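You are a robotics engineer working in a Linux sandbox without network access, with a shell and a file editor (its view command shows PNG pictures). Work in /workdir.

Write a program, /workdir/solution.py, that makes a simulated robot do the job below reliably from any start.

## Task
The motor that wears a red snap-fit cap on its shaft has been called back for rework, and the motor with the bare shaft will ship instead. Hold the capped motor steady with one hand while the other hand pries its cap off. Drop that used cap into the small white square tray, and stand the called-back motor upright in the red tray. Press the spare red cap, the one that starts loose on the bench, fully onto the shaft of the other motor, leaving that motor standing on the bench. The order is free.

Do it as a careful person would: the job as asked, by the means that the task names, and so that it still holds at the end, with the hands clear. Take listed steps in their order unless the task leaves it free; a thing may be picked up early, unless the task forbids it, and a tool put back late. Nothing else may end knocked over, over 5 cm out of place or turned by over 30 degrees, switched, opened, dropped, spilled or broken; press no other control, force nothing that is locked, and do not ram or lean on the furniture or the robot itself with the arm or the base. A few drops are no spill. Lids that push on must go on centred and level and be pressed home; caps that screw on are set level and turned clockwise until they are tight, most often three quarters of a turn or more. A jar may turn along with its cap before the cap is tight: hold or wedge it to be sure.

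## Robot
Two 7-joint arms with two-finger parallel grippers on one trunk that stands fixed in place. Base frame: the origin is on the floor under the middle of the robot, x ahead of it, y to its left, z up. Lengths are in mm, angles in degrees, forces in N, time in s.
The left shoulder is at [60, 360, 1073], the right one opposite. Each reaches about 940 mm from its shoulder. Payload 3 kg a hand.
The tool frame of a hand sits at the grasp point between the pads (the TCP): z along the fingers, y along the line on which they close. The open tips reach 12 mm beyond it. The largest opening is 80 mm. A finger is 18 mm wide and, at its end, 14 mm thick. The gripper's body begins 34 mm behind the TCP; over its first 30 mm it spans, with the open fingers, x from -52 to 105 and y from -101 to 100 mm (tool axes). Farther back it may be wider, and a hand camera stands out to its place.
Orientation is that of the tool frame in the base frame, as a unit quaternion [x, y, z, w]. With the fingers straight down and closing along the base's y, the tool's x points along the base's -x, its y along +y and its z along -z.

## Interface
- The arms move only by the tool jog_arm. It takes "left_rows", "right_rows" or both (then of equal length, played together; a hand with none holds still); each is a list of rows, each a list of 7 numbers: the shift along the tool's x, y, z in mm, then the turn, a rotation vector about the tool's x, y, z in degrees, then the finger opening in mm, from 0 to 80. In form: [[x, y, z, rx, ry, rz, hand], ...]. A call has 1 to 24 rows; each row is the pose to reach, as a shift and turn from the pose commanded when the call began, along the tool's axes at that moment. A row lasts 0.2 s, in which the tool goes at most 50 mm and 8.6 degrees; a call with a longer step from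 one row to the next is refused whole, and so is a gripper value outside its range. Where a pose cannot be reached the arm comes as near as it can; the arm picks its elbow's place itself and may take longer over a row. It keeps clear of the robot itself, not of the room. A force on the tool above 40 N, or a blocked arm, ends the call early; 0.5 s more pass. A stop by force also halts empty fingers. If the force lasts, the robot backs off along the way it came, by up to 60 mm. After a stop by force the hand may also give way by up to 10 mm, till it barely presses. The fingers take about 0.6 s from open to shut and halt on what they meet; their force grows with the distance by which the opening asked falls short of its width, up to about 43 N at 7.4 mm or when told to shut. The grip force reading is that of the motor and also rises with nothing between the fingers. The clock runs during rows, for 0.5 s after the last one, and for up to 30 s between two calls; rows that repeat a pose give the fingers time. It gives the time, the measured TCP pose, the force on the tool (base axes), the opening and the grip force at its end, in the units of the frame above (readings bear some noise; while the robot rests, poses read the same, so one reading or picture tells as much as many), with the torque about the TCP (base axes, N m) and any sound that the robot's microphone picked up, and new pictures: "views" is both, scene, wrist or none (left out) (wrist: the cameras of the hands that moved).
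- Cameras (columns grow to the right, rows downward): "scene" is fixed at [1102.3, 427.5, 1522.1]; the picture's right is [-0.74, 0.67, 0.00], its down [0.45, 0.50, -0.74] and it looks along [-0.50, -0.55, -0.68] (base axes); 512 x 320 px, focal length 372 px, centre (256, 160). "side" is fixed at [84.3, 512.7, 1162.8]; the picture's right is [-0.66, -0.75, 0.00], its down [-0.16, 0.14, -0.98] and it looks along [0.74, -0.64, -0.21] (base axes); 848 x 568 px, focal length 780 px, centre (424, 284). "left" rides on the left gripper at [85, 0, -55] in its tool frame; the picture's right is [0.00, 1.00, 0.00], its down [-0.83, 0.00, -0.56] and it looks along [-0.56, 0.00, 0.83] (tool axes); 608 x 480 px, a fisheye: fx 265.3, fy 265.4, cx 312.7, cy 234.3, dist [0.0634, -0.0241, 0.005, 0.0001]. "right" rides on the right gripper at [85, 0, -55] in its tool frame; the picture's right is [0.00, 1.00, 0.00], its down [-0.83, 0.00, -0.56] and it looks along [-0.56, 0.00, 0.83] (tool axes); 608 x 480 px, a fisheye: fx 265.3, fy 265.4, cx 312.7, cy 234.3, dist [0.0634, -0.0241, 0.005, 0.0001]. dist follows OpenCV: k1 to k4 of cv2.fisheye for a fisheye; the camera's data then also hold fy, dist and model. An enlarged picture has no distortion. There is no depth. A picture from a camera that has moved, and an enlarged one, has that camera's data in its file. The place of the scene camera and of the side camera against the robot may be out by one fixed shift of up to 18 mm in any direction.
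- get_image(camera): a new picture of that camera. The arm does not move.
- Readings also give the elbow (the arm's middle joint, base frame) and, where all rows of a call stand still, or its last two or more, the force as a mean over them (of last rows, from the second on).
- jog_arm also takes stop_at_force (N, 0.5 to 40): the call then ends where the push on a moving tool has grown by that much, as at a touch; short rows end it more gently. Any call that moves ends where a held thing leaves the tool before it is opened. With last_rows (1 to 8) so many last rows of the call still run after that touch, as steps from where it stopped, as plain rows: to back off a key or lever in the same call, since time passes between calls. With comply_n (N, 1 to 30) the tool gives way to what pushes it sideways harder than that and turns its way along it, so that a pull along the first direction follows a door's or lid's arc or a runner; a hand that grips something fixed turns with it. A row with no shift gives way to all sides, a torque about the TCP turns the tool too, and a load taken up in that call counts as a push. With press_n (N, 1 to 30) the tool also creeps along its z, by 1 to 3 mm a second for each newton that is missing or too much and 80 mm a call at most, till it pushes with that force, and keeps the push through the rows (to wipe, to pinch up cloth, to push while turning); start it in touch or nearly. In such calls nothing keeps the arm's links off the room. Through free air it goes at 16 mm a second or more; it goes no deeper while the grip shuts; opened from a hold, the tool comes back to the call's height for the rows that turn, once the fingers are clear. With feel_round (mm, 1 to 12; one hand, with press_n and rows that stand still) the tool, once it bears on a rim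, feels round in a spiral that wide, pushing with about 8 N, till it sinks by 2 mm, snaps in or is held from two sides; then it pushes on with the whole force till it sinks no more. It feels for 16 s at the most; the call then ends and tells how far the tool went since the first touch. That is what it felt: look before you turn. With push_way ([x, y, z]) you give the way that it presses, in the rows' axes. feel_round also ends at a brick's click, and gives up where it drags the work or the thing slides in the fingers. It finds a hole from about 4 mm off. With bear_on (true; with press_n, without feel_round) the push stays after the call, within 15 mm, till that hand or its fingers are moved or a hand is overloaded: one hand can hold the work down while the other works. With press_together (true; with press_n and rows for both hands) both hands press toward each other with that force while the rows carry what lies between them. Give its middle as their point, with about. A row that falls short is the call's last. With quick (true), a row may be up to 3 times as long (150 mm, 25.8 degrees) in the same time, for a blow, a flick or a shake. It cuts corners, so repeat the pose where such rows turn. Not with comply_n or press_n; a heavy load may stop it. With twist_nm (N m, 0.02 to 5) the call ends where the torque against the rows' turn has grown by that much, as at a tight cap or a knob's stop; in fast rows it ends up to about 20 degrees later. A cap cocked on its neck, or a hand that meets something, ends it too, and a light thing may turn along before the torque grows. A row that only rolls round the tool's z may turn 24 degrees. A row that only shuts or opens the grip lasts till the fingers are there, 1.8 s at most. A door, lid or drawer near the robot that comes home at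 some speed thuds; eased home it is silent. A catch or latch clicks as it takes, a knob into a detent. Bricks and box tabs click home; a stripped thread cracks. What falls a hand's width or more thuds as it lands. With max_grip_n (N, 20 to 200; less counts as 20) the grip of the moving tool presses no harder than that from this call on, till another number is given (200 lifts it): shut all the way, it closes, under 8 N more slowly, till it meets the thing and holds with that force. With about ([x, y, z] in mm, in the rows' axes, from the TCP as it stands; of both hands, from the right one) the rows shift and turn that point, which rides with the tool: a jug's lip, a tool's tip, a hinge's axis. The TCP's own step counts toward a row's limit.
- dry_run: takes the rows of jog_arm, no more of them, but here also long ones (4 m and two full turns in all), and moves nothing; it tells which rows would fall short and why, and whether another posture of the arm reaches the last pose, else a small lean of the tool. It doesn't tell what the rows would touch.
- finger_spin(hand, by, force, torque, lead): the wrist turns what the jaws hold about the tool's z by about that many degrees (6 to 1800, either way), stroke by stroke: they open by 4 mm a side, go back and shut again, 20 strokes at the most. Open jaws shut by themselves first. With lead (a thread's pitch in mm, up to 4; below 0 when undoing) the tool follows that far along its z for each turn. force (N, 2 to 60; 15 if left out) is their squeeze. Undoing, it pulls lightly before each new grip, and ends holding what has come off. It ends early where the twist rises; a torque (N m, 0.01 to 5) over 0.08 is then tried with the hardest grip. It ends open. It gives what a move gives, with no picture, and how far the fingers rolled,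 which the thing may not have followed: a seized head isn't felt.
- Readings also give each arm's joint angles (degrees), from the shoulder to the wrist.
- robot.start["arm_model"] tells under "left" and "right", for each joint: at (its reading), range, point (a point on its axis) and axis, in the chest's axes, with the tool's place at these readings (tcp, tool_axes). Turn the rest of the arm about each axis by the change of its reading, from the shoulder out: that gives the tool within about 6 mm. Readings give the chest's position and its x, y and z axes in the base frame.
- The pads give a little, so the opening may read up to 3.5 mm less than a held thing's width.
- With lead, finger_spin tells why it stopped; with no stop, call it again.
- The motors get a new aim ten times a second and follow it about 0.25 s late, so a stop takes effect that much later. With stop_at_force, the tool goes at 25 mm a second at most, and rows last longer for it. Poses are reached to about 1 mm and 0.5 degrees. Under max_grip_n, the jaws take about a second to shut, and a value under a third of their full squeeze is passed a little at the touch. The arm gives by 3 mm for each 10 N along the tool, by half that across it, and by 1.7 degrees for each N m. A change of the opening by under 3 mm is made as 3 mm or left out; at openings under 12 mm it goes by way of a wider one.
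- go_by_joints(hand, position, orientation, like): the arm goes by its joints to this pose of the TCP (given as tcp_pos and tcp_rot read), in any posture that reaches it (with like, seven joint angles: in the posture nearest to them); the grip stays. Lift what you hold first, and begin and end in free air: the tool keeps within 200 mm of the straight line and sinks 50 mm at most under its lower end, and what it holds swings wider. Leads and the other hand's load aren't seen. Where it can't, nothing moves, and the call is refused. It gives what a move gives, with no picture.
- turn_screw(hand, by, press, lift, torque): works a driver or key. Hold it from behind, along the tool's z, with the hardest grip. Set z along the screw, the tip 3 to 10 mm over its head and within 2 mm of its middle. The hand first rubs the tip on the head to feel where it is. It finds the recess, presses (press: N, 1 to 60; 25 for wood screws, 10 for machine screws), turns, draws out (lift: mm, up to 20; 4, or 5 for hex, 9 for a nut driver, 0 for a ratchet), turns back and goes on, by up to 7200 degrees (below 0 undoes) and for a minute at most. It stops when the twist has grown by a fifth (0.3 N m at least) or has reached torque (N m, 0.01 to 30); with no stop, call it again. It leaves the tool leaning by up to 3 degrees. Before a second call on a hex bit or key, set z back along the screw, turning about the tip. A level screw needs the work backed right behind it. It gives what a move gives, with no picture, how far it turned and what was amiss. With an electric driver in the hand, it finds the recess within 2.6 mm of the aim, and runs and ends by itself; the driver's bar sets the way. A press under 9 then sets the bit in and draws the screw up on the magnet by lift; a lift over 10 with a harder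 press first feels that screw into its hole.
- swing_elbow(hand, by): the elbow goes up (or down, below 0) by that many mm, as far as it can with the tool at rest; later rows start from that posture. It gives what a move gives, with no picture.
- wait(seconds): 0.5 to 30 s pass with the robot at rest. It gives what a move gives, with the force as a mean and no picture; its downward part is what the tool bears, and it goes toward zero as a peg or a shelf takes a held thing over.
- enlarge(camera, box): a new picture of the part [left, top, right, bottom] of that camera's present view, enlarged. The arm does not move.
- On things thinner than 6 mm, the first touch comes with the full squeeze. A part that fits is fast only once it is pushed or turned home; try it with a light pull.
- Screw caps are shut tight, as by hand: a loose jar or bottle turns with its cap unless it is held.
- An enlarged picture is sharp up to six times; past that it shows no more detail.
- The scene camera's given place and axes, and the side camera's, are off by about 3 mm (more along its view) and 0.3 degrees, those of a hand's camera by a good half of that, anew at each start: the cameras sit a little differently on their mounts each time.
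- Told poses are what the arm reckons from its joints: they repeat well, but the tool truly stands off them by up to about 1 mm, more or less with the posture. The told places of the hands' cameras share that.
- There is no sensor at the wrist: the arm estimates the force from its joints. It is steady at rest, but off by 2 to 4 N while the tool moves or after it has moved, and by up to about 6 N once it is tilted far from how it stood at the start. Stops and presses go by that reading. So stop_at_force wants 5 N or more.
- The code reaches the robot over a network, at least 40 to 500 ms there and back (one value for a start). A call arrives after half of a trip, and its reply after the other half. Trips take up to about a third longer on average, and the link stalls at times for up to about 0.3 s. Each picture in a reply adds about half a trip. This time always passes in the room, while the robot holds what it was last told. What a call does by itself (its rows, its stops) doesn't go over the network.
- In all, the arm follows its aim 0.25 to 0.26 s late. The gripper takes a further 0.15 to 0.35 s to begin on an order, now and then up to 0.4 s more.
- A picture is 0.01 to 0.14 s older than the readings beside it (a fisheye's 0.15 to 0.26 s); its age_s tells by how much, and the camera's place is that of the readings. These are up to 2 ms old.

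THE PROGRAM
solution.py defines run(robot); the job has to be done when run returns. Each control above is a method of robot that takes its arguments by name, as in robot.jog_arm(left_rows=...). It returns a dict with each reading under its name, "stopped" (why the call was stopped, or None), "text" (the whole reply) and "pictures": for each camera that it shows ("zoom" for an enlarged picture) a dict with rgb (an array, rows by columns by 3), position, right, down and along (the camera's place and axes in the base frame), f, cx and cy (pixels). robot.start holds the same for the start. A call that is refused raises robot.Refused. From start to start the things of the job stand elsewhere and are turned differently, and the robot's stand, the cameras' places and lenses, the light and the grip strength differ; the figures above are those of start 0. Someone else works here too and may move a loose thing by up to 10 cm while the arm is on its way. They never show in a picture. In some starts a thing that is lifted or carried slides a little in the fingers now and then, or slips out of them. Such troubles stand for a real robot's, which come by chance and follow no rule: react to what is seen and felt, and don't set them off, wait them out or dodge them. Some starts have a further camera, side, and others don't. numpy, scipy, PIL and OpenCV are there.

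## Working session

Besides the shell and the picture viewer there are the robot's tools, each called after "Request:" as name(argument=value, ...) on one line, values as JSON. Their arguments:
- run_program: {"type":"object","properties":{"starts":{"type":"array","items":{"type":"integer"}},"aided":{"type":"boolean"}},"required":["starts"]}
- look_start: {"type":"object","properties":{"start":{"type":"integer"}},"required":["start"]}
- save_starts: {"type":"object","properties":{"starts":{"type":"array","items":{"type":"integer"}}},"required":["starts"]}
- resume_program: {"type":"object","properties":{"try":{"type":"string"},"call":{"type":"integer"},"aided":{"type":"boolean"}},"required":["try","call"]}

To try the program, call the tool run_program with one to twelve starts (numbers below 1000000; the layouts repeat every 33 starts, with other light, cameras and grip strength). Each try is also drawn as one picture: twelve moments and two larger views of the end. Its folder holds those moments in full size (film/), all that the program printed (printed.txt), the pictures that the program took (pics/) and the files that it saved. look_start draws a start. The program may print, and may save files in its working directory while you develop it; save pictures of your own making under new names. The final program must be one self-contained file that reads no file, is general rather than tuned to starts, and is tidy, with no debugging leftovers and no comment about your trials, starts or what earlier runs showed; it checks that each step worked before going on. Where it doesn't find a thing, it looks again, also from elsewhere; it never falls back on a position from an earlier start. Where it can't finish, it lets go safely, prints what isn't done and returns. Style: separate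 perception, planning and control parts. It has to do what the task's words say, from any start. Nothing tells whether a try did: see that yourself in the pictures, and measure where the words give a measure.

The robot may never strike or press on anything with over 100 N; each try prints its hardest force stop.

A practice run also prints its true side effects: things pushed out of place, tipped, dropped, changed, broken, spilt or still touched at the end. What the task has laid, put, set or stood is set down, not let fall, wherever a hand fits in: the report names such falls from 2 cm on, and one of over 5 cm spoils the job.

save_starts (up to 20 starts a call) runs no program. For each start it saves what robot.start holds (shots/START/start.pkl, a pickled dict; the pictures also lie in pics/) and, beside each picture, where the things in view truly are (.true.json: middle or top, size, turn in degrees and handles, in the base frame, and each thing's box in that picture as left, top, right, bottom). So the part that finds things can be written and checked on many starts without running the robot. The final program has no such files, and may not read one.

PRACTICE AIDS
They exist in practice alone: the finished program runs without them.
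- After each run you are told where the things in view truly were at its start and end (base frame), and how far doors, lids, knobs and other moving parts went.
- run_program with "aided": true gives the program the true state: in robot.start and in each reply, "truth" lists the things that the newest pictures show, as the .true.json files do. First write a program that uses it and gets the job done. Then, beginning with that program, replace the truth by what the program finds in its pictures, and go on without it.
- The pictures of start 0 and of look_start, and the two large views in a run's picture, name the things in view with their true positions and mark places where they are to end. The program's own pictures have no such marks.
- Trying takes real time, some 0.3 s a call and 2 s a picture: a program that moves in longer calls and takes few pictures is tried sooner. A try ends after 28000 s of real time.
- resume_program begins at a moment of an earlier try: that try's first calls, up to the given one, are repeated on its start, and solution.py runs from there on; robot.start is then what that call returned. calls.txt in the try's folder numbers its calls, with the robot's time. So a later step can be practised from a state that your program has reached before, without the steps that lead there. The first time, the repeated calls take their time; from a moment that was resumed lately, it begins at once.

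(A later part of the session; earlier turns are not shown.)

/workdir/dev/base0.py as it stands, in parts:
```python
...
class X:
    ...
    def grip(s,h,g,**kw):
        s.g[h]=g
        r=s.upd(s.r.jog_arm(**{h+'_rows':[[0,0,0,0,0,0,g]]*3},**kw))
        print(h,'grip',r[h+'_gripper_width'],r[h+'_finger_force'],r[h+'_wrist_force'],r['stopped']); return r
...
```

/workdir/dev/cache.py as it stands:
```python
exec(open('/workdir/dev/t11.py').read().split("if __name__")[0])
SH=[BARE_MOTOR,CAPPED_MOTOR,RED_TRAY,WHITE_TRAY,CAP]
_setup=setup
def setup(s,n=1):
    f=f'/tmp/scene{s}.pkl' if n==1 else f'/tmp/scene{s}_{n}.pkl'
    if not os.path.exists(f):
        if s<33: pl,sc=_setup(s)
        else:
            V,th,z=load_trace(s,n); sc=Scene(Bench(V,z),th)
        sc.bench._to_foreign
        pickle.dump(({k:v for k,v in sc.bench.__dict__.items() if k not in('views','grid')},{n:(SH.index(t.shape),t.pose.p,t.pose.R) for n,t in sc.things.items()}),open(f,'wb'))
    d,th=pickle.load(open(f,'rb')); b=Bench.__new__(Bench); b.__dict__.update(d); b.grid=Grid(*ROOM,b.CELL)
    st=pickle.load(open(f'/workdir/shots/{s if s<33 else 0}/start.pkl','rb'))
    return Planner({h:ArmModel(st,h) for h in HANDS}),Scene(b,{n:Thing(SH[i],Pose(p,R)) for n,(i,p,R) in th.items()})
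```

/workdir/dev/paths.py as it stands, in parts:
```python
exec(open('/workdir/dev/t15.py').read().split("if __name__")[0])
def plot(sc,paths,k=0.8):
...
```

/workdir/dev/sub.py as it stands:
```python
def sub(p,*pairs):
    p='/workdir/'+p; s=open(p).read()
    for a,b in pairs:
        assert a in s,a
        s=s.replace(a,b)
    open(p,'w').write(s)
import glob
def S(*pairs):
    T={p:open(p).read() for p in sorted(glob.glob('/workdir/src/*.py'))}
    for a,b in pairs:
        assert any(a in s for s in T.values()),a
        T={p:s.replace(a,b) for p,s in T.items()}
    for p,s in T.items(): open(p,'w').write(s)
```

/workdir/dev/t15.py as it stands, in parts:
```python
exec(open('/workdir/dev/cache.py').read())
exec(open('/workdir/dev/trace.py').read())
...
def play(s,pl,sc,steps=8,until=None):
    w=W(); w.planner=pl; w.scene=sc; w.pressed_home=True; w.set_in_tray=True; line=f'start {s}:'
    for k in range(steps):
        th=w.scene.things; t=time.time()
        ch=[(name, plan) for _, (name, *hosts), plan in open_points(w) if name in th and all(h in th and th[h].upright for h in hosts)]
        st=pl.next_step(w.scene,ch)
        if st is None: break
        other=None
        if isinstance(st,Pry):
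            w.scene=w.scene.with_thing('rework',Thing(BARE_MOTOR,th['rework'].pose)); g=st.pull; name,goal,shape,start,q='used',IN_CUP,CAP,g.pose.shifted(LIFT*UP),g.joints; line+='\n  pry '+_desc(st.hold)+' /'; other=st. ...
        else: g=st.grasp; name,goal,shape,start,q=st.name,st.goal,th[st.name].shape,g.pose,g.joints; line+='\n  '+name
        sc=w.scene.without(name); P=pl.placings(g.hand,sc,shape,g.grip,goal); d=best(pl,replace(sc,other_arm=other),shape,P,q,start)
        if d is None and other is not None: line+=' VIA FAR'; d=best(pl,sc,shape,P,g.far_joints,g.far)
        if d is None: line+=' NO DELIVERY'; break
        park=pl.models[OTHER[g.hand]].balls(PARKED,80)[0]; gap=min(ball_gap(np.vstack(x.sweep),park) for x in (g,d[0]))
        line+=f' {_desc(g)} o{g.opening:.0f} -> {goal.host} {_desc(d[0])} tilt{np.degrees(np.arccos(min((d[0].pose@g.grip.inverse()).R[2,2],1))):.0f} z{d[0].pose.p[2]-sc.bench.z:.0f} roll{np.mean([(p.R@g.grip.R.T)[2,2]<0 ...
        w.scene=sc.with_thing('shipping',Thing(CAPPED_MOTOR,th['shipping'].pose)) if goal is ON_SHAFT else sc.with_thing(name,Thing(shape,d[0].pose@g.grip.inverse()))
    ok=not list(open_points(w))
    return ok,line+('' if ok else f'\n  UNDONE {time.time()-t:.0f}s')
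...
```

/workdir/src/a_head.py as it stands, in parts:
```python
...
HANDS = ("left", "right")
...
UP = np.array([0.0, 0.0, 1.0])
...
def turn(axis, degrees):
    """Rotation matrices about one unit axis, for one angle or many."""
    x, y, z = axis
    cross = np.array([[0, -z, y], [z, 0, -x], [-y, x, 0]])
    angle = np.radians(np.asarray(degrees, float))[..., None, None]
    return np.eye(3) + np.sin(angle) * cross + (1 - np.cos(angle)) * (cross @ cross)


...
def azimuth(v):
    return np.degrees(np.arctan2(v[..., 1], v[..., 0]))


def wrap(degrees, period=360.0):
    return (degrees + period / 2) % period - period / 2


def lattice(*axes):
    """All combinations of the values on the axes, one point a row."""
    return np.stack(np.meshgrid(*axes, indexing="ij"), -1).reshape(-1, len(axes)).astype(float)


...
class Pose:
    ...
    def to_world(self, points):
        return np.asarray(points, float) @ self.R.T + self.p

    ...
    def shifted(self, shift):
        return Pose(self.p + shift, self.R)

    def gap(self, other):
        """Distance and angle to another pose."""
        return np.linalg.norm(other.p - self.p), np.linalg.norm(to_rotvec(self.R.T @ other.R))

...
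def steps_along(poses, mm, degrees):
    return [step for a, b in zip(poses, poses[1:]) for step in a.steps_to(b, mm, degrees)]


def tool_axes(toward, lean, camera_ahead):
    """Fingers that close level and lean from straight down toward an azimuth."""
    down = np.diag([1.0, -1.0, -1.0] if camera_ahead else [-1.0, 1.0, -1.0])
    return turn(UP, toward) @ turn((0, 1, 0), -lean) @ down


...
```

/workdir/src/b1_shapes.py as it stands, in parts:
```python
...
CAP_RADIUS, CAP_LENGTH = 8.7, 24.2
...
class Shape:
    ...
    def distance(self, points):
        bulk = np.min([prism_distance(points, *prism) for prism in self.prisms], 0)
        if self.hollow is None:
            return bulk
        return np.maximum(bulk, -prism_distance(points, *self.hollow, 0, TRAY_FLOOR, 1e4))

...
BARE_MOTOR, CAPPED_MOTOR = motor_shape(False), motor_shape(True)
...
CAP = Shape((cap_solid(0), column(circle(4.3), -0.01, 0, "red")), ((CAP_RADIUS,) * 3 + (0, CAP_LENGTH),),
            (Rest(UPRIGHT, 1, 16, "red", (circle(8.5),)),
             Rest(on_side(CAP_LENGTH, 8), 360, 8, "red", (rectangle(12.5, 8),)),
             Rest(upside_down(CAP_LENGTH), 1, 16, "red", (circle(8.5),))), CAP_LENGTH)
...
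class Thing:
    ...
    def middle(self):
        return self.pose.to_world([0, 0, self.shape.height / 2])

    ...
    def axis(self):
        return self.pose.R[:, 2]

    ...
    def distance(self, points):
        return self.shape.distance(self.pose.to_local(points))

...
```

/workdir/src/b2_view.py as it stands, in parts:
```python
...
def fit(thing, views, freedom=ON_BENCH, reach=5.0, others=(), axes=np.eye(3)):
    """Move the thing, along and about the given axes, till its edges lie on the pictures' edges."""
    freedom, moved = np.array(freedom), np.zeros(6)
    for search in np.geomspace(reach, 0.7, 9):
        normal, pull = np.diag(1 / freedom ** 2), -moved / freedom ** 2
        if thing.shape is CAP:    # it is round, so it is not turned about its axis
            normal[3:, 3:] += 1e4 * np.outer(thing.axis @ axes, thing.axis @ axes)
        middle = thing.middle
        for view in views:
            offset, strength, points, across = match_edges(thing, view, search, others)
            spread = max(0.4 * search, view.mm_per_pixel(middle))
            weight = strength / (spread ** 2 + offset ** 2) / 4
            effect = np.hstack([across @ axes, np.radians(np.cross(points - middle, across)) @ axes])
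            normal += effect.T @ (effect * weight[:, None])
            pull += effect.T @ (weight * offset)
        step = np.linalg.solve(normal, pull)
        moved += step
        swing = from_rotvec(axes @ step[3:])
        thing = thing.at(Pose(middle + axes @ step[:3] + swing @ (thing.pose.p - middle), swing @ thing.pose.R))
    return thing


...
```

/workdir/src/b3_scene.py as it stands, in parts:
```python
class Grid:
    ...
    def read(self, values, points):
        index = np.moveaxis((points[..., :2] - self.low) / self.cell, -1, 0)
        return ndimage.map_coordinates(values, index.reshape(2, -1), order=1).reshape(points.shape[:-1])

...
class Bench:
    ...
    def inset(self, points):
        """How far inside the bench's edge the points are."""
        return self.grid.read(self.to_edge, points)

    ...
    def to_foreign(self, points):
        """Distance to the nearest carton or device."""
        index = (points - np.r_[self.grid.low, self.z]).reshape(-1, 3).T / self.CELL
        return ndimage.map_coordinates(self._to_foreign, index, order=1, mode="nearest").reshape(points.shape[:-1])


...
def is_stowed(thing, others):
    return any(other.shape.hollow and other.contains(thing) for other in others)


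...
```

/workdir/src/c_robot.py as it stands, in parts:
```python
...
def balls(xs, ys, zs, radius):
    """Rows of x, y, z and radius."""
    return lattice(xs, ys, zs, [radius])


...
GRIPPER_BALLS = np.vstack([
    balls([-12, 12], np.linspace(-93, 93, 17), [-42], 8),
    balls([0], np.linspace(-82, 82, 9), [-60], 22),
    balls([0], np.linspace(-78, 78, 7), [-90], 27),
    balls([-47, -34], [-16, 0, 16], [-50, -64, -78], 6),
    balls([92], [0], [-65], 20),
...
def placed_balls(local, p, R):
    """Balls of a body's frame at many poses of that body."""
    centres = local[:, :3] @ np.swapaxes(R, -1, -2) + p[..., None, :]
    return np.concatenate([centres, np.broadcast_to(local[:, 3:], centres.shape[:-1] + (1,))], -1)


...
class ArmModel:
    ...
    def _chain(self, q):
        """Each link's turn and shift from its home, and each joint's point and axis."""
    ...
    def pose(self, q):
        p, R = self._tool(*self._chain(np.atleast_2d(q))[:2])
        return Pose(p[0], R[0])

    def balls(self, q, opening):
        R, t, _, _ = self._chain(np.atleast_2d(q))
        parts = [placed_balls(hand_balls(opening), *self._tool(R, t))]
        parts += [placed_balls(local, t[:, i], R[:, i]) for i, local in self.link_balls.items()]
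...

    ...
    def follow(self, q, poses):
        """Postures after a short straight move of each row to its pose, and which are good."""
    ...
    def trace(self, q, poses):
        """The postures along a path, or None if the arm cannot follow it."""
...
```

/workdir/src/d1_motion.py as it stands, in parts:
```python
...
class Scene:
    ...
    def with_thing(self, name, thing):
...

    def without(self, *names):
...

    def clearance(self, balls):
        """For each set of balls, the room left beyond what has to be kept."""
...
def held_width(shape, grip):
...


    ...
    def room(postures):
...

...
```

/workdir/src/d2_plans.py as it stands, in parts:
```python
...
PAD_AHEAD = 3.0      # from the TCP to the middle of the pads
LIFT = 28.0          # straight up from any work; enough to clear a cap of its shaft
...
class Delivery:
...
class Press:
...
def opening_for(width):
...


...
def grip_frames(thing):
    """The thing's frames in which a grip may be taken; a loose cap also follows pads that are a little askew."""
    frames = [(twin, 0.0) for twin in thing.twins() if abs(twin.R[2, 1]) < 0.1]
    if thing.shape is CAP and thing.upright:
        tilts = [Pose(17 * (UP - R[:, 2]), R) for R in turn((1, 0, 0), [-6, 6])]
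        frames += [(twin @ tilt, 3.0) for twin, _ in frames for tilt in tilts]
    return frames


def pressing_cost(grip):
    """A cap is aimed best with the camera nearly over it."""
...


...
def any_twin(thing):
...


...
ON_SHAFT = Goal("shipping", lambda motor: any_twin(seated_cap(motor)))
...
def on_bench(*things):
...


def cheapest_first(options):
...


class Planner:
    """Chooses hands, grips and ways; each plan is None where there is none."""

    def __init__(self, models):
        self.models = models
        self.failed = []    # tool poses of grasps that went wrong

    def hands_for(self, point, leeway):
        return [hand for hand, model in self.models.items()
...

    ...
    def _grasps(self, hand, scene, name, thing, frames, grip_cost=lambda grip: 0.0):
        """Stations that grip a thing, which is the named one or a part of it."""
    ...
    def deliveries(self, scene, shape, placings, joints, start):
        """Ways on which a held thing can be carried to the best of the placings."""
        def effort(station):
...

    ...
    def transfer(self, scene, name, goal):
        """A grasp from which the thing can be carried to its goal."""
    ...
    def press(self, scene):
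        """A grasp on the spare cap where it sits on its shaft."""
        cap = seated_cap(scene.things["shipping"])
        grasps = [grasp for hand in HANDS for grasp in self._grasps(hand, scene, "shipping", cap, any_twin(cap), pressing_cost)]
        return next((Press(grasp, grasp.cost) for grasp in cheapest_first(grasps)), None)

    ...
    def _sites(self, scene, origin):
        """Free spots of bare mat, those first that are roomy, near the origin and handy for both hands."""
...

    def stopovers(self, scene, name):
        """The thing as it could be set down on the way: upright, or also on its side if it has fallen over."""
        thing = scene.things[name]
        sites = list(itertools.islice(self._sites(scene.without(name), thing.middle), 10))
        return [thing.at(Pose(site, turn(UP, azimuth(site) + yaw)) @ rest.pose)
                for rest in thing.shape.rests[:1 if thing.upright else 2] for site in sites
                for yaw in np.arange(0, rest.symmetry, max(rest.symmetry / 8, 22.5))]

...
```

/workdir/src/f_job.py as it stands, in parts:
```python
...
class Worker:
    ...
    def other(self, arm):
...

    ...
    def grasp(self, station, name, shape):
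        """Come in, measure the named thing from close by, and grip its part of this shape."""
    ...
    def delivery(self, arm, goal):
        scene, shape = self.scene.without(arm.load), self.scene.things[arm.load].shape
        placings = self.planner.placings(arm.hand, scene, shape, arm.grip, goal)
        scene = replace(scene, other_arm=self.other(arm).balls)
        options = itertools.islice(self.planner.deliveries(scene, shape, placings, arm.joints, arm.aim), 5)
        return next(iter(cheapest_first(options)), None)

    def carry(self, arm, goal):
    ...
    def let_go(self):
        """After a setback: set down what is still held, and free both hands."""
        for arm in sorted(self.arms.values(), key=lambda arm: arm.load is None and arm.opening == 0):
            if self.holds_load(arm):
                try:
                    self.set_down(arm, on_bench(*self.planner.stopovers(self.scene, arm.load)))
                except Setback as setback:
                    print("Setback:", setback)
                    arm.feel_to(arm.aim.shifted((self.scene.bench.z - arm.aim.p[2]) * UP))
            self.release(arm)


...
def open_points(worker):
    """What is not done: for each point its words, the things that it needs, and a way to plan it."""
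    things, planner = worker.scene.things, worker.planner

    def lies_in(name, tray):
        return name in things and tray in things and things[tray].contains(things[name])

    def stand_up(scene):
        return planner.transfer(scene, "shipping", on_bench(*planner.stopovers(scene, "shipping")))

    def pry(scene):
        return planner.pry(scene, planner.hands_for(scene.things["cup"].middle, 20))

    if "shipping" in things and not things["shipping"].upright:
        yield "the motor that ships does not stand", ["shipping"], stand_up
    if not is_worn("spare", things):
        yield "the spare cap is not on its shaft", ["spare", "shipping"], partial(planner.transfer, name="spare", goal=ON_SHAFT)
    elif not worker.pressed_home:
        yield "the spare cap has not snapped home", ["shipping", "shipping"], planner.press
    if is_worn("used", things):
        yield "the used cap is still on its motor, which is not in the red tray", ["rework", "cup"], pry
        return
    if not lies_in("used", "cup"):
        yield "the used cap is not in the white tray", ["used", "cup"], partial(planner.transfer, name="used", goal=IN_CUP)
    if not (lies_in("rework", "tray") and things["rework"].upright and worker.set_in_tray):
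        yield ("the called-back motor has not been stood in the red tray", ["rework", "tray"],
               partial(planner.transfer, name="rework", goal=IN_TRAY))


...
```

View /workdir/pics/m.png

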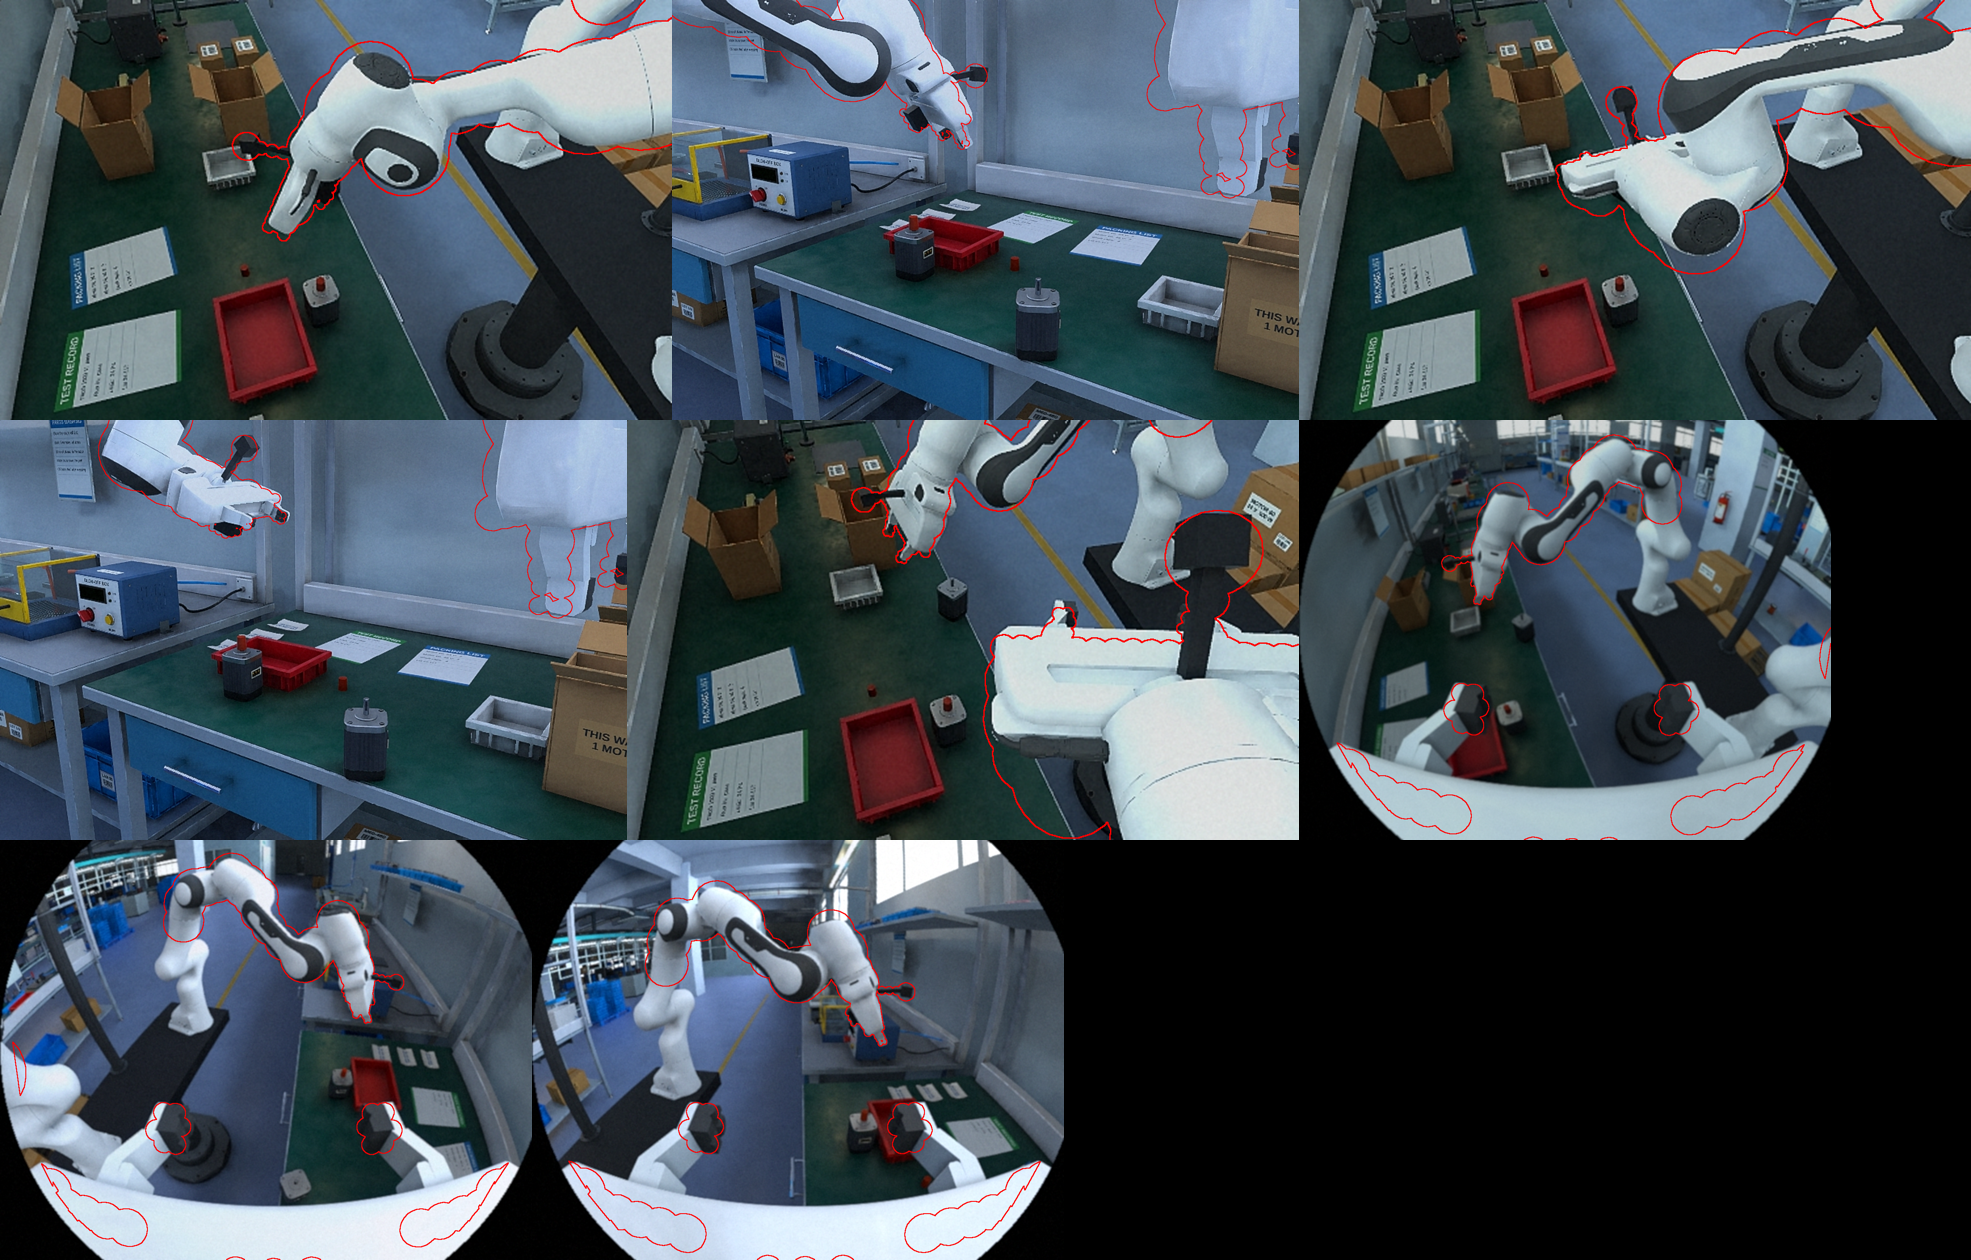

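```bash
cd /workdir && python - <<'E'
import sys; sys.path.insert(0,'dev')
from sub import S
s=open('src/d2_plans.py').read(); i=s.index('    def stopovers(self')
s=s[:i]+'''    def stopovers(self, scene, name, may_lie):
        """The thing as it could be set down on the way: upright, or else on its side."""
        thing = scene.things[name]
        sites = list(itertools.islice(self._sites(scene.without(name), thing.middle), 10))
        return [thing.at(Pose(site, turn(UP, azimuth(site) + yaw)) @ rest.pose)
                for rest in thing.shape.rests[:2 if may_lie else 1] for site in sites
                for yaw in np.arange(0, rest.symmetry, max(rest.symmetry / 8, 22.5))]

    def set_aside(self, scene, name, may_lie):
        return self.transfer(scene, name, on_bench(*self.stopovers(scene, name, may_lie)))

    def _can_grasp(self, scene, name):
        thing = scene.things[name]
        return any(self._grasps(hand, scene, name, thing, grip_frames(thing)) for hand in HANDS)

    def _preparation(self, scene, name, plan):
        """A transfer of the named thing after which the plan gives a step."""
        steps, fallen = [], not scene.things[name].upright
        for rank, moved in enumerate(self.stopovers(scene, name, fallen) if self._can_grasp(scene, name) else []):
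            then = plan(scene.with_thing(name, moved))
            if then and (step := self.transfer(scene, name, on_bench(moved))):
                steps.append(replace(step, cost=step.cost + then.cost + rank / 10))
                if len(steps) == 8:
                    break
        return cheapest(steps)

    def next_step(self, scene, chores):
        """The first chore that can be done, at once or by way of a stopover; else a motor is moved to make room."""
        for name, plan in chores:
            if step := plan(scene) or self._preparation(scene, name, plan):
                return step
        for (name, plan), motor in itertools.product(chores, ("shipping", "rework")):
            if motor == name or motor not in scene.things or is_stowed(scene.things[motor], scene.things.values()):
                continue
            step = self._preparation(scene, motor, plan)
            if not step and not self._can_grasp(scene, name):
                step = self._preparation(scene, motor, partial(self.set_aside, name=name, may_lie=True))
            if step:
                return step
        return None


'''
open('src/d2_plans.py','w').write(s)
S(('''class Planner:''','''def cheapest(options):
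    return min(options, key=lambda option: option.cost, default=None)


class Planner:'''),
('return next((Press(grasp, grasp.cost) for grasp in cheapest_first(grasps)), None)','return cheapest(Press(grasp, grasp.cost) for grasp in grasps)'),
('''        options = itertools.islice(self.planner.deliveries(scene, shape, placings, arm.joints, arm.aim), 5)
        return next(iter(cheapest_first(options)), None)
''','''        return cheapest(itertools.islice(self.planner.deliveries(scene, shape, placings, arm.joints, arm.aim), 5))
'''),
('self.planner.stopovers(self.scene, arm.load))','self.planner.stopovers(self.scene, arm.load, may_lie=True))'),
('''    def stand_up(scene):
        return planner.transfer(scene, "shipping", on_bench(*planner.stopovers(scene, "shipping")))

''',''),
('["shipping"], stand_up','["shipping"], partial(planner.set_aside, name="shipping", may_lie=False)'),
('''    if thing.shape is CAP and thing.upright:
        tilts = [Pose(17 * (UP - R[:, 2]), R) for R in turn((1, 0, 0), [-6, 6])]
''','''    if thing.shape is CAP:
        angles = [-6, 6] if abs(thing.axis[2]) > 0.7 else [-15, 15]
        tilts = [Pose(15 * (UP - R[:, 2]), R) for R in turn((1, 0, 0), angles)]
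'''))
E
cat > dev/mc.py <<'E'
exec(open('/workdir/dev/t15.py').read().split("if __name__")[0])
def landing(sc,path,rng):
    while True:
        p=path[rng.integers(len(path))].p; h=p[2]-sc.bench.z; k=rng.choice(3,p=[.15,.8,.05])
        at=np.r_[p[:2]+rng.normal(0,(8+0.35*h)*(1 if k==1 else .3),2),sc.bench.z]; t=Thing(CAP,Pose(at,turn(UP,rng.uniform(0,360)))@CAP.rests[k].pose)
        if is_stowed(t,sc.things.values()): t=t.at(t.pose.shifted(4*UP))
        B=t.pose.to_world(CAP.balls[:,:3])
        if sc.bench.inset(at)>0 and sc.bench.to_foreign(t.middle+15*UP)>10 and all(o.distance(B).min()>1 for o in sc.things.values()): return t
def case(s,k):
    pl,sc=setup(s); f=f'/tmp/paths{s}.pkl'; th=sc.things; rng=np.random.default_rng([s,k])
    def line(a,b,h0,h1): return [Pose(np.r_[(a+(b-a)*u)[:2],sc.bench.z+max(30,h0-1.8*u*np.linalg.norm(b-a),h1-1.8*(1-u)*np.linalg.norm(b-a))],np.eye(3)) for u in np.linspace(0,1,30)]
    if k%2==0:
        sc=sc.without('spare'); return pl,sc.with_thing('spare',landing(sc,line(th['spare'].middle,th['shipping'].middle,30,140),rng)),'spare'
    sc=sc.without('spare').with_thing('shipping',Thing(CAPPED_MOTOR,th['shipping'].pose)).with_thing('rework',Thing(BARE_MOTOR,th['rework'].pose))
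    return pl,sc.with_thing('used',landing(sc,line(th['rework'].middle,th['cup'].middle,140,70),rng)),'used'
if __name__=='__main__':
    for a in sys.argv[1:]:
        s,k=map(int,a.split('_')); pl,sc,name=case(s,k); t=sc.things[name]; t0=time.time()
        ok,line=play(a,pl,sc,until=name)
        print('OK ' if ok else 'BAD',name,t.middle.round(),t.axis.round(1),'stowed'*is_stowed(t,sc.things.values()),f'{time.time()-t0:.0f}s',line,flush=True)
E
python - <<'E'
import sys; sys.path.insert(0,'/workdir/dev')
from sub import sub
sub('dev/t15.py',("        th=w.scene.things; t=time.time()\n","        th=w.scene.things; t=time.time()\n        if until and all(n[0]!=until for _,n,_ in open_points(w)): return True,line\n"))
E
rm /tmp/scene*.pkl; export OMP_NUM_THREADS=1
(python dev/t15.py $(seq 99 115) > /tmp/p1.txt 2>&1 &  python dev/t15.py $(seq 117 131) > /tmp/p2.txt 2>&1; wait); cat /tmp/p1.txt /tmp/p2.txt | grep -cE "^start"; cat /tmp/p1.txt /tmp/p2.txt | grep -E -B5 "UNDONE|Error|PARKGAP|NO DEL" | cut -c1-160
```

```text
32
  spare r [ 806. -178.  814.] az90 lean37A h17 c1.8 o34 -> shipping r [ 553. -302.  904.] az159 lean38A h17 c0.7 tilt0 z110 roll0.00 top146 4s
  pry l [701.  41. 862.] az-112 lean67A h67 c1.7 / r [697.  28. 903.] az78 lean68A h17 c1.1 o34 -> cup r [ 735. -341.  823.] az100 lean23A h17 c4.8 tilt45 z29 r
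  rework r [688.  34. 863.] az-22 lean38A h67 c1.0 o80 -> tray r [856.  -5. 867.] az-1 lean38A h67 c2.1 tilt0 z73 roll0.00 top139 3s
start 111:
  used r [820. -33. 815.] az50 lean23B h17 c1.6 o34 -> cup r [ 834. -224.  826.] az40 lean8B h17 c4.3 tilt15 z31 roll0.00 top85 5s
  UNDONE 0s
```

```bash
cd /workdir && export OMP_NUM_THREADS=1; A=""; B=""; for k in 0 1 2 3; do for s in $(seq 99 110) $(seq 112 115); do A="$A ${s}_$k"; done; for s in $(seq 117 131); do B="$B ${s}_$k"; done; done; (python dev/mc.py $A > /tmp/m1.txt 2>&1 &  python dev/mc.py $B > /tmp/m2.txt 2>&1; wait); cat /tmp/m[12].txt | grep -c ^OK;  cat /tmp/m[12].txt | grep -E "^BAD|Error"
```

```text
Still running in the background as job /tmp/bash_jobs.1000/6d7070032f52 (pid 27344).
```

```bash
cat /tmp/m[12].txt | grep -c ^OK;  cat /tmp/m[12].txt | grep -E "^BAD|Error"; cat /tmp/m[12].txt | grep -E "^OK" | awk '{printf "%s ",$(NF-2)}'; head -40 /tmp/m1.txt | cut -c1-150
```

```text
41
BAD spare [ 725. -149.  821.] [ 0. -0. -1.]  655s start 123_2:
69s 321s 2s 3s 2s 3s 2s 3s 2s 100s 2s 3s 11s 44s 2s 49s 2s 21s 122s 6s 3s 5s 6s 4s 4s 5s 0s 6s 4s 6s 4s 7s 0s 0s 2s 2s 2s 3s 3s 52s 3s OK  spare [760. -47. 809.] [-1.   0.2  0. ]  69s start 99_0:
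  spare r [760. -48. 818.] az78 lean23B h12 c5.2 o41 -> None r [ 720. -170.  818.] az77 lean13B h12 c1.5 tilt90 z17 roll0.44 top51 67s
  spare r [ 717. -169.  818.] az-13 lean23B h14 c6.0 o34 -> shipping r [659.  35. 903.] az90 lean68A h14 c1.0 tilt0 z102 roll0.55 top140 3s
OK  spare [ 757. -145.  814.] [ 1.  -0.2  0. ]  321s start 100_0:
  rework l [870. 163. 874.] az22 lean45A h67 c1.2 o80 -> None l [720. 118. 875.] az9 lean45A h67 c1.4 tilt0 z69 roll0.00 top103 14s
  pry l [728. 131. 874.] az-81 lean68A h67 c1.2 / r [730. 117. 916.] az89 lean68A h17 c1.1 o34 -> cup r [ 813. -352.  835.] az120 lean8A h17 c4.9 tilt
  rework r [721. 118. 876.] az9 lean30A h67 c1.0 o80 -> tray r [878. -46. 878.] az18 lean30A h67 c3.2 tilt0 z71 roll0.00 top137 3s
  shipping r [ 692. -146.  875.] az-89 lean30A h67 c1.0 o80 -> None r [693.  17. 876.] az-44 lean30A h67 c0.6 tilt0 z70 roll0.00 top104 280s
  spare r [ 759. -145.  823.] az171 lean8B h14 c9.6 o34 -> shipping r [696.  18. 912.] az-64 lean82A h14 c2.8 tilt0 z106 roll0.51 top158 17s
OK  spare [784.  -1. 808.] [-0.3  1.   0. ]  2s start 101_0:
  spare l [783.   1. 817.] az-74 lean8B h14 c9.5 o34 -> shipping l [660.  28. 907.] az75 lean83A h14 c1.4 tilt0 z107 roll0.47 top159 2s
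OK  spare [ 716. -103.  797.] [-0.4 -0.9  0. ]  3s start 102_0:
  spare r [ 715. -106.  806.] az67 lean23B h14 c6.1 o34 -> shipping r [577.  -3. 895.] az101 lean68A h14 c0.8 tilt0 z106 roll0.55 top149 3s
```

```bash
cd /workdir; grep -hE "^(OK|BAD)" /tmp/m1.txt | tail -1;  grep -hE "^(OK|BAD)" /tmp/m2.txt | tail -1; kill -- -$(cat /tmp/bash_jobs.1000/6d7070032f52/pid); cat > /tmp/a.py <<'E'
exec(open('/workdir/dev/mc.py').read().split("if __name__==")[0])
import cProfile,pstats,signal
def h(*a): raise KeyboardInterrupt
signal.signal(signal.SIGALRM,h); signal.alarm(100)
pl,sc,name=case(*map(int,sys.argv[1].split('_'))); print(sc.things[name].middle,sc.things[name].axis,{n:t.middle.round() for n,t in sc.things.items()})
pr=cProfile.Profile(); pr.enable()
try: play(0,pl,sc,until=name)
except KeyboardInterrupt: pass
pr.disable(); pstats.Stats(pr).sort_stats('cumtime').print_stats(22)
E
export OMP_NUM_THREADS=1; (python /tmp/a.py 99_0 | cut -c1-150 > /tmp/o1 & python /tmp/a.py 100_0 | cut -c1-150 > /tmp/o2; wait); cat /tmp/o1 /tmp/o2 | grep -v '^$'
```

```text
OK  spare [ 716. -103.  797.] [-0.4 -0.9  0. ]  3s start 102_0:
OK  spare [810. -63. 803.] [0. 0. 1.]  3s start 124_2:
[759.8 -47.2 808.8] [-1.   0.2  0. ] {'tray': array([859.,  37., 819.]), 'shipping': array([659.,  44., 838.]), 'rework': array([855., 176., 844.]), '
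         53860994 function calls (53821888 primitive calls) in 74.689 seconds
   Ordered by: cumulative time
   List reduced from 318 to 22 due to restriction <22>
   ncalls  tottime  percall  cumtime  percall filename:lineno(function)
        1    0.000    0.000   74.915   74.915 <string>:7(play)
        2    0.000    0.000   72.738   36.369 /workdir/src/d2_plans.py:293(next_step)
       38    0.032    0.001   72.659    1.912 /workdir/src/d2_plans.py:210(transfer)
        1    0.048    0.048   71.814   71.814 /workdir/src/d2_plans.py:282(_preparation)
       67    0.044    0.001   45.937    0.686 /workdir/src/d2_plans.py:197(deliveries)
29413/11577    0.019    0.000   43.847    0.004 {built-in method builtins.any}
    95487    3.412    0.000   34.566    0.000 /workdir/src/c_robot.py:115(_step)
    30306    0.372    0.000   32.337    0.001 /workdir/src/c_robot.py:153(follow)
      592    0.558    0.001   28.041    0.047 /workdir/src/d2_plans.py:149(_stations)
    20538    7.372    0.000   26.724    0.001 /workdir/src/d1_motion.py:21(clearance)
     1100    0.033    0.000   23.985    0.022 /workdir/src/c_robot.py:163(trace)
296212/275049    0.112    0.000   23.381    0.000 {built-in method builtins.sorted}
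  414/319    0.000    0.000   23.291    0.073 /workdir/src/d2_plans.py:130(cheapest_first)
       77    0.295    0.004   21.927    0.285 /workdir/src/d2_plans.py:184(_grasps)
    26049    0.004    0.000   21.156    0.001 /workdir/src/d2_plans.py:190(<genexpr>)
    99319    6.083    0.000   16.885    0.000 /workdir/src/c_robot.py:81(_chain)
       66    0.192    0.003   15.948    0.242 /workdir/src/d1_motion.py:92(low_paths)
     2310    0.239    0.000   15.207    0.007 /workdir/src/d1_motion.py:80(lowest_free)
   190653    3.317    0.000   12.321    0.000 /workdir/src/a_head.py:51(to_rotvec)
    82197    0.049    0.000    9.839    0.000 /workdir/src/b1_shapes.py:185(distance)
    82197    0.199    0.000    9.351    0.000 /workdir/src/b1_shapes.py:76(distance)
  1512544    9.266    0.000    9.266    0.000 {method 'reduce' of 'numpy.ufunc' objects}
[ 756.7 -144.7  814.2] [ 1.  -0.2  0. ] {'tray': array([903., -26., 827.]), 'shipping': array([ 693., -155.,  848.]), 'rework': array([880., 166., 846
         89477653 function calls (89429039 primitive calls) in 99.854 seconds
   Ordered by: cumulative time
   List reduced from 340 to 22 due to restriction <22>
   ncalls  tottime  percall  cumtime  percall filename:lineno(function)
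       16    0.005    0.000  138.313    8.645 /workdir/src/d2_plans.py:210(transfer)
        4    0.004    0.001  114.662   28.665 /workdir/src/d2_plans.py:293(next_step)
28656/7751    0.021    0.000   88.785    0.011 {built-in method builtins.any}
        6    0.003    0.001   88.755   14.792 /workdir/src/d2_plans.py:282(_preparation)
       42    0.054    0.001   85.119    2.027 /workdir/src/d2_plans.py:197(deliveries)
     1907    0.067    0.000   52.937    0.028 /workdir/src/c_robot.py:163(trace)
    57956    0.656    0.000   50.940    0.001 /workdir/src/c_robot.py:153(follow)
   170488    4.647    0.000   50.795    0.000 /workdir/src/c_robot.py:115(_step)
    23819    6.673    0.000   28.972    0.001 /workdir/src/d1_motion.py:21(clearance)
       75    0.223    0.003   26.677    0.356 /workdir/src/d1_motion.py:92(low_paths)
     2625    0.292    0.000   25.797    0.010 /workdir/src/d1_motion.py:80(lowest_free)
   172630    8.051    0.000   24.574    0.000 /workdir/src/c_robot.py:81(_chain)
   320550    4.464    0.000   17.447    0.000 /workdir/src/a_head.py:51(to_rotvec)
522273/494625    0.166    0.000   15.651    0.000 {built-in method builtins.sorted}
  212/173    0.000    0.000   15.499    0.090 /workdir/src/d2_plans.py:130(cheapest_first)
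   117596    0.066    0.000   11.948    0.000 /workdir/src/b1_shapes.py:185(distance)
  1224314    8.718    0.000   11.805    0.000 /workdir/src/a_head.py:39(turn)
   117596    0.258    0.000   11.401    0.000 /workdir/src/b1_shapes.py:76(distance)
  2484346   10.815    0.000   10.815    0.000 {method 'reduce' of 'numpy.ufunc' objects}
   209106    2.156    0.000   10.639    0.000 /workdir/src/a_head.py:122(prism_distance)
       10    0.010    0.001   10.607    1.061 /workdir/src/f_job.py:323(pry)
       10    0.243    0.024   10.596    1.060 /workdir/src/d2_plans.py:233(pry)
```

```bash
cd /workdir && python - <<'E'
import sys; sys.path.insert(0,'dev')
from sub import S
S(('''    def trace(self, q, poses):
        """The postures along a path, or None if the arm cannot follow it."""
        postures = [np.atleast_2d(q)]
        for pose in poses:
            q, met = self.follow(postures[-1], [pose])
            if not met[0]:
                return None
            postures.append(q)
        return np.vstack(postures[1:])
''','''    def follow_paths(self, start, paths):
        """The postures along paths of equal length, and which of the paths the arm can follow."""
        q, good, postures = np.tile(start, (len(paths), 1)), np.ones(len(paths), bool), []
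        for poses in zip(*paths):
            if good.any():
                q[good], good[good] = self.follow(q[good], list(itertools.compress(poses, good)))
            postures.append(q.copy())
        return np.stack(postures, 1), good

    def yaw_between(self, start, goal):
        """About how far the tool turns round the vertical from one posture to the other."""
        return np.mean(self._chain(np.linspace(start, goal, 5))[3][..., 2] @ (goal - start))
'''),
('''def low_paths(scene, shape, grip, start, end):''','''def low_paths(scene, shape, grip, start, end, rough_yaw):'''),
('''    yaw = wrap(azimuth(end.R[:, 1]) - azimuth(start.R[:, 1]))
''','''    yaw = rough_yaw + wrap(azimuth(end.R[:, 1]) - azimuth(start.R[:, 1]) - rough_yaw)
'''),
('''    distance, angle = start.gap(end)
    progress, paths = np.linspace(0, 1, int(distance / 10 + angle / 8) + 2), []
''','''    line, paths = end.p - start.p, []
    progress = np.linspace(0, 1, int(np.linalg.norm(line) / 10 + np.linalg.norm([yaw, *tilt]) / 8) + 2)
'''),
('''        line = end.p - start.p
        points = start.p''','''        points = start.p'''),
('''            for risk, path in low_paths(scene, shape, station.grip, start, station.pose.shifted(LIFT * UP)):
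                postures = model.trace(joints, steps_along([start, *path, station.pose, station.near, station.far], 25, 8))
                if postures is not None and scene.clearance(model.balls(postures, width)).min() > -1:
                    yield Delivery(station, path, effort(station) + risk / 15)
                    break
''','''            yaw = model.yaw_between(joints, station.joints)
            ways = low_paths(scene, shape, station.grip, start, station.pose.shifted(LIFT * UP), yaw)
            if not ways:
                continue
            leaving = [station.pose] + steps_along([station.pose, station.near, station.far], 25, 8)
            followed = model.follow_paths(joints, [path + leaving for _, path in ways])
            for (risk, path), postures, good in zip(ways, *followed):
                postures = np.vstack([postures, (postures[1:] + postures[:-1]) / 2])
                if good and scene.clearance(model.balls(postures, width)).min() > -1:
                    yield Delivery(station, path, effort(station) + risk / 15)
                    break
'''),
('''    def transfer(self, scene, name, goal):
        """A grasp from which the thing can be carried to its goal."""
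        thing, rest = scene.things[name], scene.without(name)
        grip_cost = pressing_cost if goal is ON_SHAFT else lambda grip: 0.0
        grasps = [grasp for hand in HANDS for grasp in self._grasps(hand, scene, name, thing, grip_frames(thing), grip_cost)]
        placings = {}
''','''    def _pickups(self, scene, name, for_pressing=False):
        thing = scene.things[name]
        return [grasp for hand in self.hands_for(thing.middle, 40)
                for grasp in self._grasps(hand, scene, name, thing, grip_frames(thing), for_pressing)]

    def transfer(self, scene, name, goal, grasps=None):
        """A grasp from which the thing can be carried to its goal."""
        thing, rest, placings = scene.things[name], scene.without(name), {}
        grasps = grasps or self._pickups(scene, name, goal is ON_SHAFT)
'''),
('frames, grip_cost=lambda grip: 0.0):','frames, for_pressing=False):'),
('''            options[opening_for(held_width(thing.shape, grip))] += [
                (frame, grip, cost + more + grip_cost(grip)) for frame, more in frames if frame.R[2] @ grip.R[:, 2] < 0]
''','''            cost += for_pressing * pressing_cost(grip)
            options[opening_for(held_width(thing.shape, grip))] += [
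                (frame, grip, cost + more) for frame, more in frames if frame.R[2] @ grip.R[:, 2] < 0]
'''),
('''        grasps = [grasp for hand in HANDS for grasp in self._grasps(hand, scene, "shipping", cap, any_twin(cap), pressing_cost)]
        return cheapest(Press(grasp, grasp.cost) for grasp in grasps)
''','''        return cheapest(Press(grasp, grasp.cost) for hand in HANDS
                        for grasp in self._grasps(hand, scene, "shipping", cap, any_twin(cap), for_pressing=True))
'''),
('''    def _can_grasp(self, scene, name):
        thing = scene.things[name]
        return any(self._grasps(hand, scene, name, thing, grip_frames(thing)) for hand in HANDS)

''',''),
('''        steps, fallen = [], not scene.things[name].upright
        for rank, moved in enumerate(self.stopovers(scene, name, fallen) if self._can_grasp(scene, name) else []):
''','''        steps, grasps = [], self._pickups(scene, name)
        for rank, moved in enumerate(self.stopovers(scene, name, not scene.things[name].upright) if grasps else []):
'''),
('self.transfer(scene, name, on_bench(moved)))','self.transfer(scene, name, on_bench(moved), grasps))'),
('not self._can_grasp(scene, name)','not self._pickups(scene, name)'),
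('else ((0, 8, 0.0),)','else ((0, 8, 0.0), (7, 8, 1.0))'))
E
cat > dev/mc.sh <<'E'
export OMP_NUM_THREADS=1; cd /workdir; rm -rf /tmp/mc; mkdir -p /tmp/mc
for k in $*; do for s in $(seq 99 110) $(seq 112 115) $(seq 117 131); do echo ${s}_$k; done; done | xargs -P2 -I{} sh -c 'timeout 400 python dev/mc.py {} > /tmp/mc/{} 2>&1 || echo "BAD timeout {}" >> /tmp/mc/{}'
cat /tmp/mc/* | grep -c ^OK;  cat /tmp/mc/* | grep -E "^BAD|Error"; cat /tmp/mc/* | grep -E "^OK" | awk '{printf "%s ",$(NF-2)}'
E
sh dev/mc.sh 0 1 2
```

```text
Still running in the background as job /tmp/bash_jobs.1000/f2cca8c0d4ce (pid 27731).
```

```bash
cat /tmp/bash_jobs.1000/f2cca8c0d4ce/stdout /tmp/bash_jobs.1000/f2cca8c0d4ce/stderr; cat /tmp/mc/123_2
```

```text
86
BAD used [824. -51. 818.] [-1.  -0.2  0. ] stowed 6s start 100_1:
BAD spare [ 800. -211.  818.] [-0.  0. -1.]  294s start 105_0:
BAD spare [877.  19. 810.] [0.6 0.8 0. ]  14s start 106_2:
BAD spare [ 725. -149.  821.] [ 0. -0. -1.]  381s start 123_2:
BAD spare [887.  10. 797.] [-0.8  0.6  0. ]  22s start 126_2:
BAD spare [ 827. -206.  813.] [-0.  0. -1.]  328s start 129_2:
BAD used [ 814. -286.  809.] [1.  0.2 0. ]  4s start 99_1:
43s 44s 2s 0s 3s 3s 5s 3s 2s 4s 41s 2s 4s 2s 7s 2s 25s 4s 2s 4s 3s 69s 3s 3s 3s 5s 3s 6s 7s 4s 31s 6s 3s 36s 3s 42s 2s 78s 2s 38s 7s 3s 3s 5s 3s 3s 3s 3s 2s 5s 3s 3s 6s 4s 3s 4s 3s 66s 5s 44s 3s 5s 3s 0s 3s 4s 5s 40s 35s 4s 2s 7s 3s 50s 4s 3s 3s 5s 21s 0s 67s 95s 0s 39s 37s 3s BAD spare [ 725. -149.  821.] [ 0. -0. -1.]  381s start 123_2:
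  pry l [708. 132. 877.] az-56 lean67A h67 c1.7 / r [715. 121. 919.] az114 lean60A h17 c1.8 o34 -> cup r [ 695. -359.  837.] az-19 lean0B h17 c5.0 tilt60 z28 roll0.24 top148 99s
  rework l [706. 118. 878.] az34 lean45A h67 c0.9 o80 -> tray l [890.  54. 880.] az13 lean45A h67 c2.4 tilt0 z72 roll0.00 top138 96s
  UNDONE 186s
```

```bash
cd /workdir && cat > dev/wall.py <<'E'
exec(open('/workdir/dev/mc.py').read().split("if __name__==")[0])
def wall_case(s,k):
    pl,sc=setup(s); th=sc.things; rng=np.random.default_rng([s,k,7])
    sc=sc.without('spare').with_thing('shipping',Thing(CAPPED_MOTOR,th['shipping'].pose)).with_thing('rework',Thing(BARE_MOTOR,th['rework'].pose))
    host=th['cup' if k%3==0 else 'tray']; inside=k%3==2
    while True:
        side=rng.integers(4); h=np.array(host.shape.prisms[0][:2])[[side%2,1-side%2]]
        p=[h[0]-12-9,rng.uniform(-1,1)*(h[1]-26),4] if inside else [h[0]+9,rng.uniform(-1,1)*h[1],0]
        t=Thing(CAP,host.pose@Pose(np.zeros(3),turn(UP,90*side))@Pose(np.array(p,float),turn(UP,rng.choice([90,-90])))@CAP.rests[1].pose)
        if np.linalg.norm(t.middle[:2])<np.linalg.norm(host.middle[:2])+10 and all(o.distance(t.middle)>8 for o in sc.things.values()): return pl,sc.with_thing('used',t),'used'
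if __name__=='__main__':
    for k in map(int,sys.argv[1:]):
        out=''
        for s in list(range(99,111))+list(range(112,116))+list(range(117,132)):
            pl,sc,n=wall_case(s,k)
            out+='+' if pl._pickups(sc,n) else 'm' if pl._pickups(sc.without('shipping','rework'),n) else '-' if pl._pickups(sc.without('shipping','rework','tray','cup'),n) else 'R'
        print(k,out,flush=True)
E
export OMP_NUM_THREADS=1; python dev/wall.py 0 1 2
```

```text
0 R-+--R---++----+R----R---+-m-++
1 RR--------R--m-----m-----------
2 ---------R---------------------
```

```bash
cd /workdir && python - <<'E'
import sys; sys.path.insert(0,'dev')
from sub import S
S(('''        for toward in (-90, 90) if lying_cap and lean <= 45 else ():
            axes = turn((0, 1, 0), -90) @ tool_axes(toward, lean, camera_ahead)
            yield Pose(np.array([-6, 0, CAP_LENGTH / 2]) - PAD_AHEAD * axes[:, 2], axes), 3.0
''','''        for toward, aside in lattice([-90, 90], [0, -6, 6]) if lying_cap and lean <= 60 else ():
            axes = turn((0, 1, 0), -90) @ tool_axes(toward, lean, camera_ahead)
            yield Pose(np.array([-6, aside, CAP_LENGTH / 2]) - PAD_AHEAD * axes[:, 2], axes), 3 + abs(aside) / 3
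'''))
E
export OMP_NUM_THREADS=1; python dev/wall.py 0 1 2
```

```text
0 R++++R+m++++++++-m+++-+++++m+++
1 RR+++m+-++R+-mm++++m++-m+++m+m+
2 ---------R---------------++----
```

```bash
cd /workdir && cat > /tmp/a.py <<'E'
exec(open('/workdir/dev/wall.py').read().split("if __name__=='__main__':\n    for k")[0])
for back in (6,9,11):
  for ahead in (True,False):
    o=[]
    for lean in (0,7.5,15,22.5,30):
        R=tool_axes(0,lean,ahead); B=placed_balls(GRIPPER_BALLS,(12+back)*UP-3*R[:,2],R); o.append((B[:,2]-B[:,3]).min()-45)
    print(back,ahead,np.round(o))
out=[]
for s in list(range(99,111))+list(range(112,116))+list(range(117,132)):
    pl,sc,n=wall_case(s,2); t=sc.things[n]; P=[g.pose for g in pl._pickups(sc.without('shipping','rework','tray','cup'),n) if g.opening>38]
    out.append(int(min([np.degrees(np.arccos(min(1,-p.R[2,2]))) for p in P],default=99)))
print(out)
E
OMP_NUM_THREADS=1 python /tmp/a.py
```

```text
6 True [ 10.   8.   5.  -2. -11.]
6 False [ 10.   8.  -5. -19. -34.]
9 True [13. 11.  8.  1. -8.]
9 False [ 13.  11.  -2. -16. -31.]
11 True [15. 13. 10.  3. -6.]
11 False [ 15.  13.  -0. -14. -29.]
[15, 14, 0, 7, 0, 0, 0, 14, 0, 99, 0, 22, 0, 0, 0, 0, 0, 7, 99, 0, 22, 99, 15, 0, 99, 0, 0, 0, 0, 7, 0]
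```

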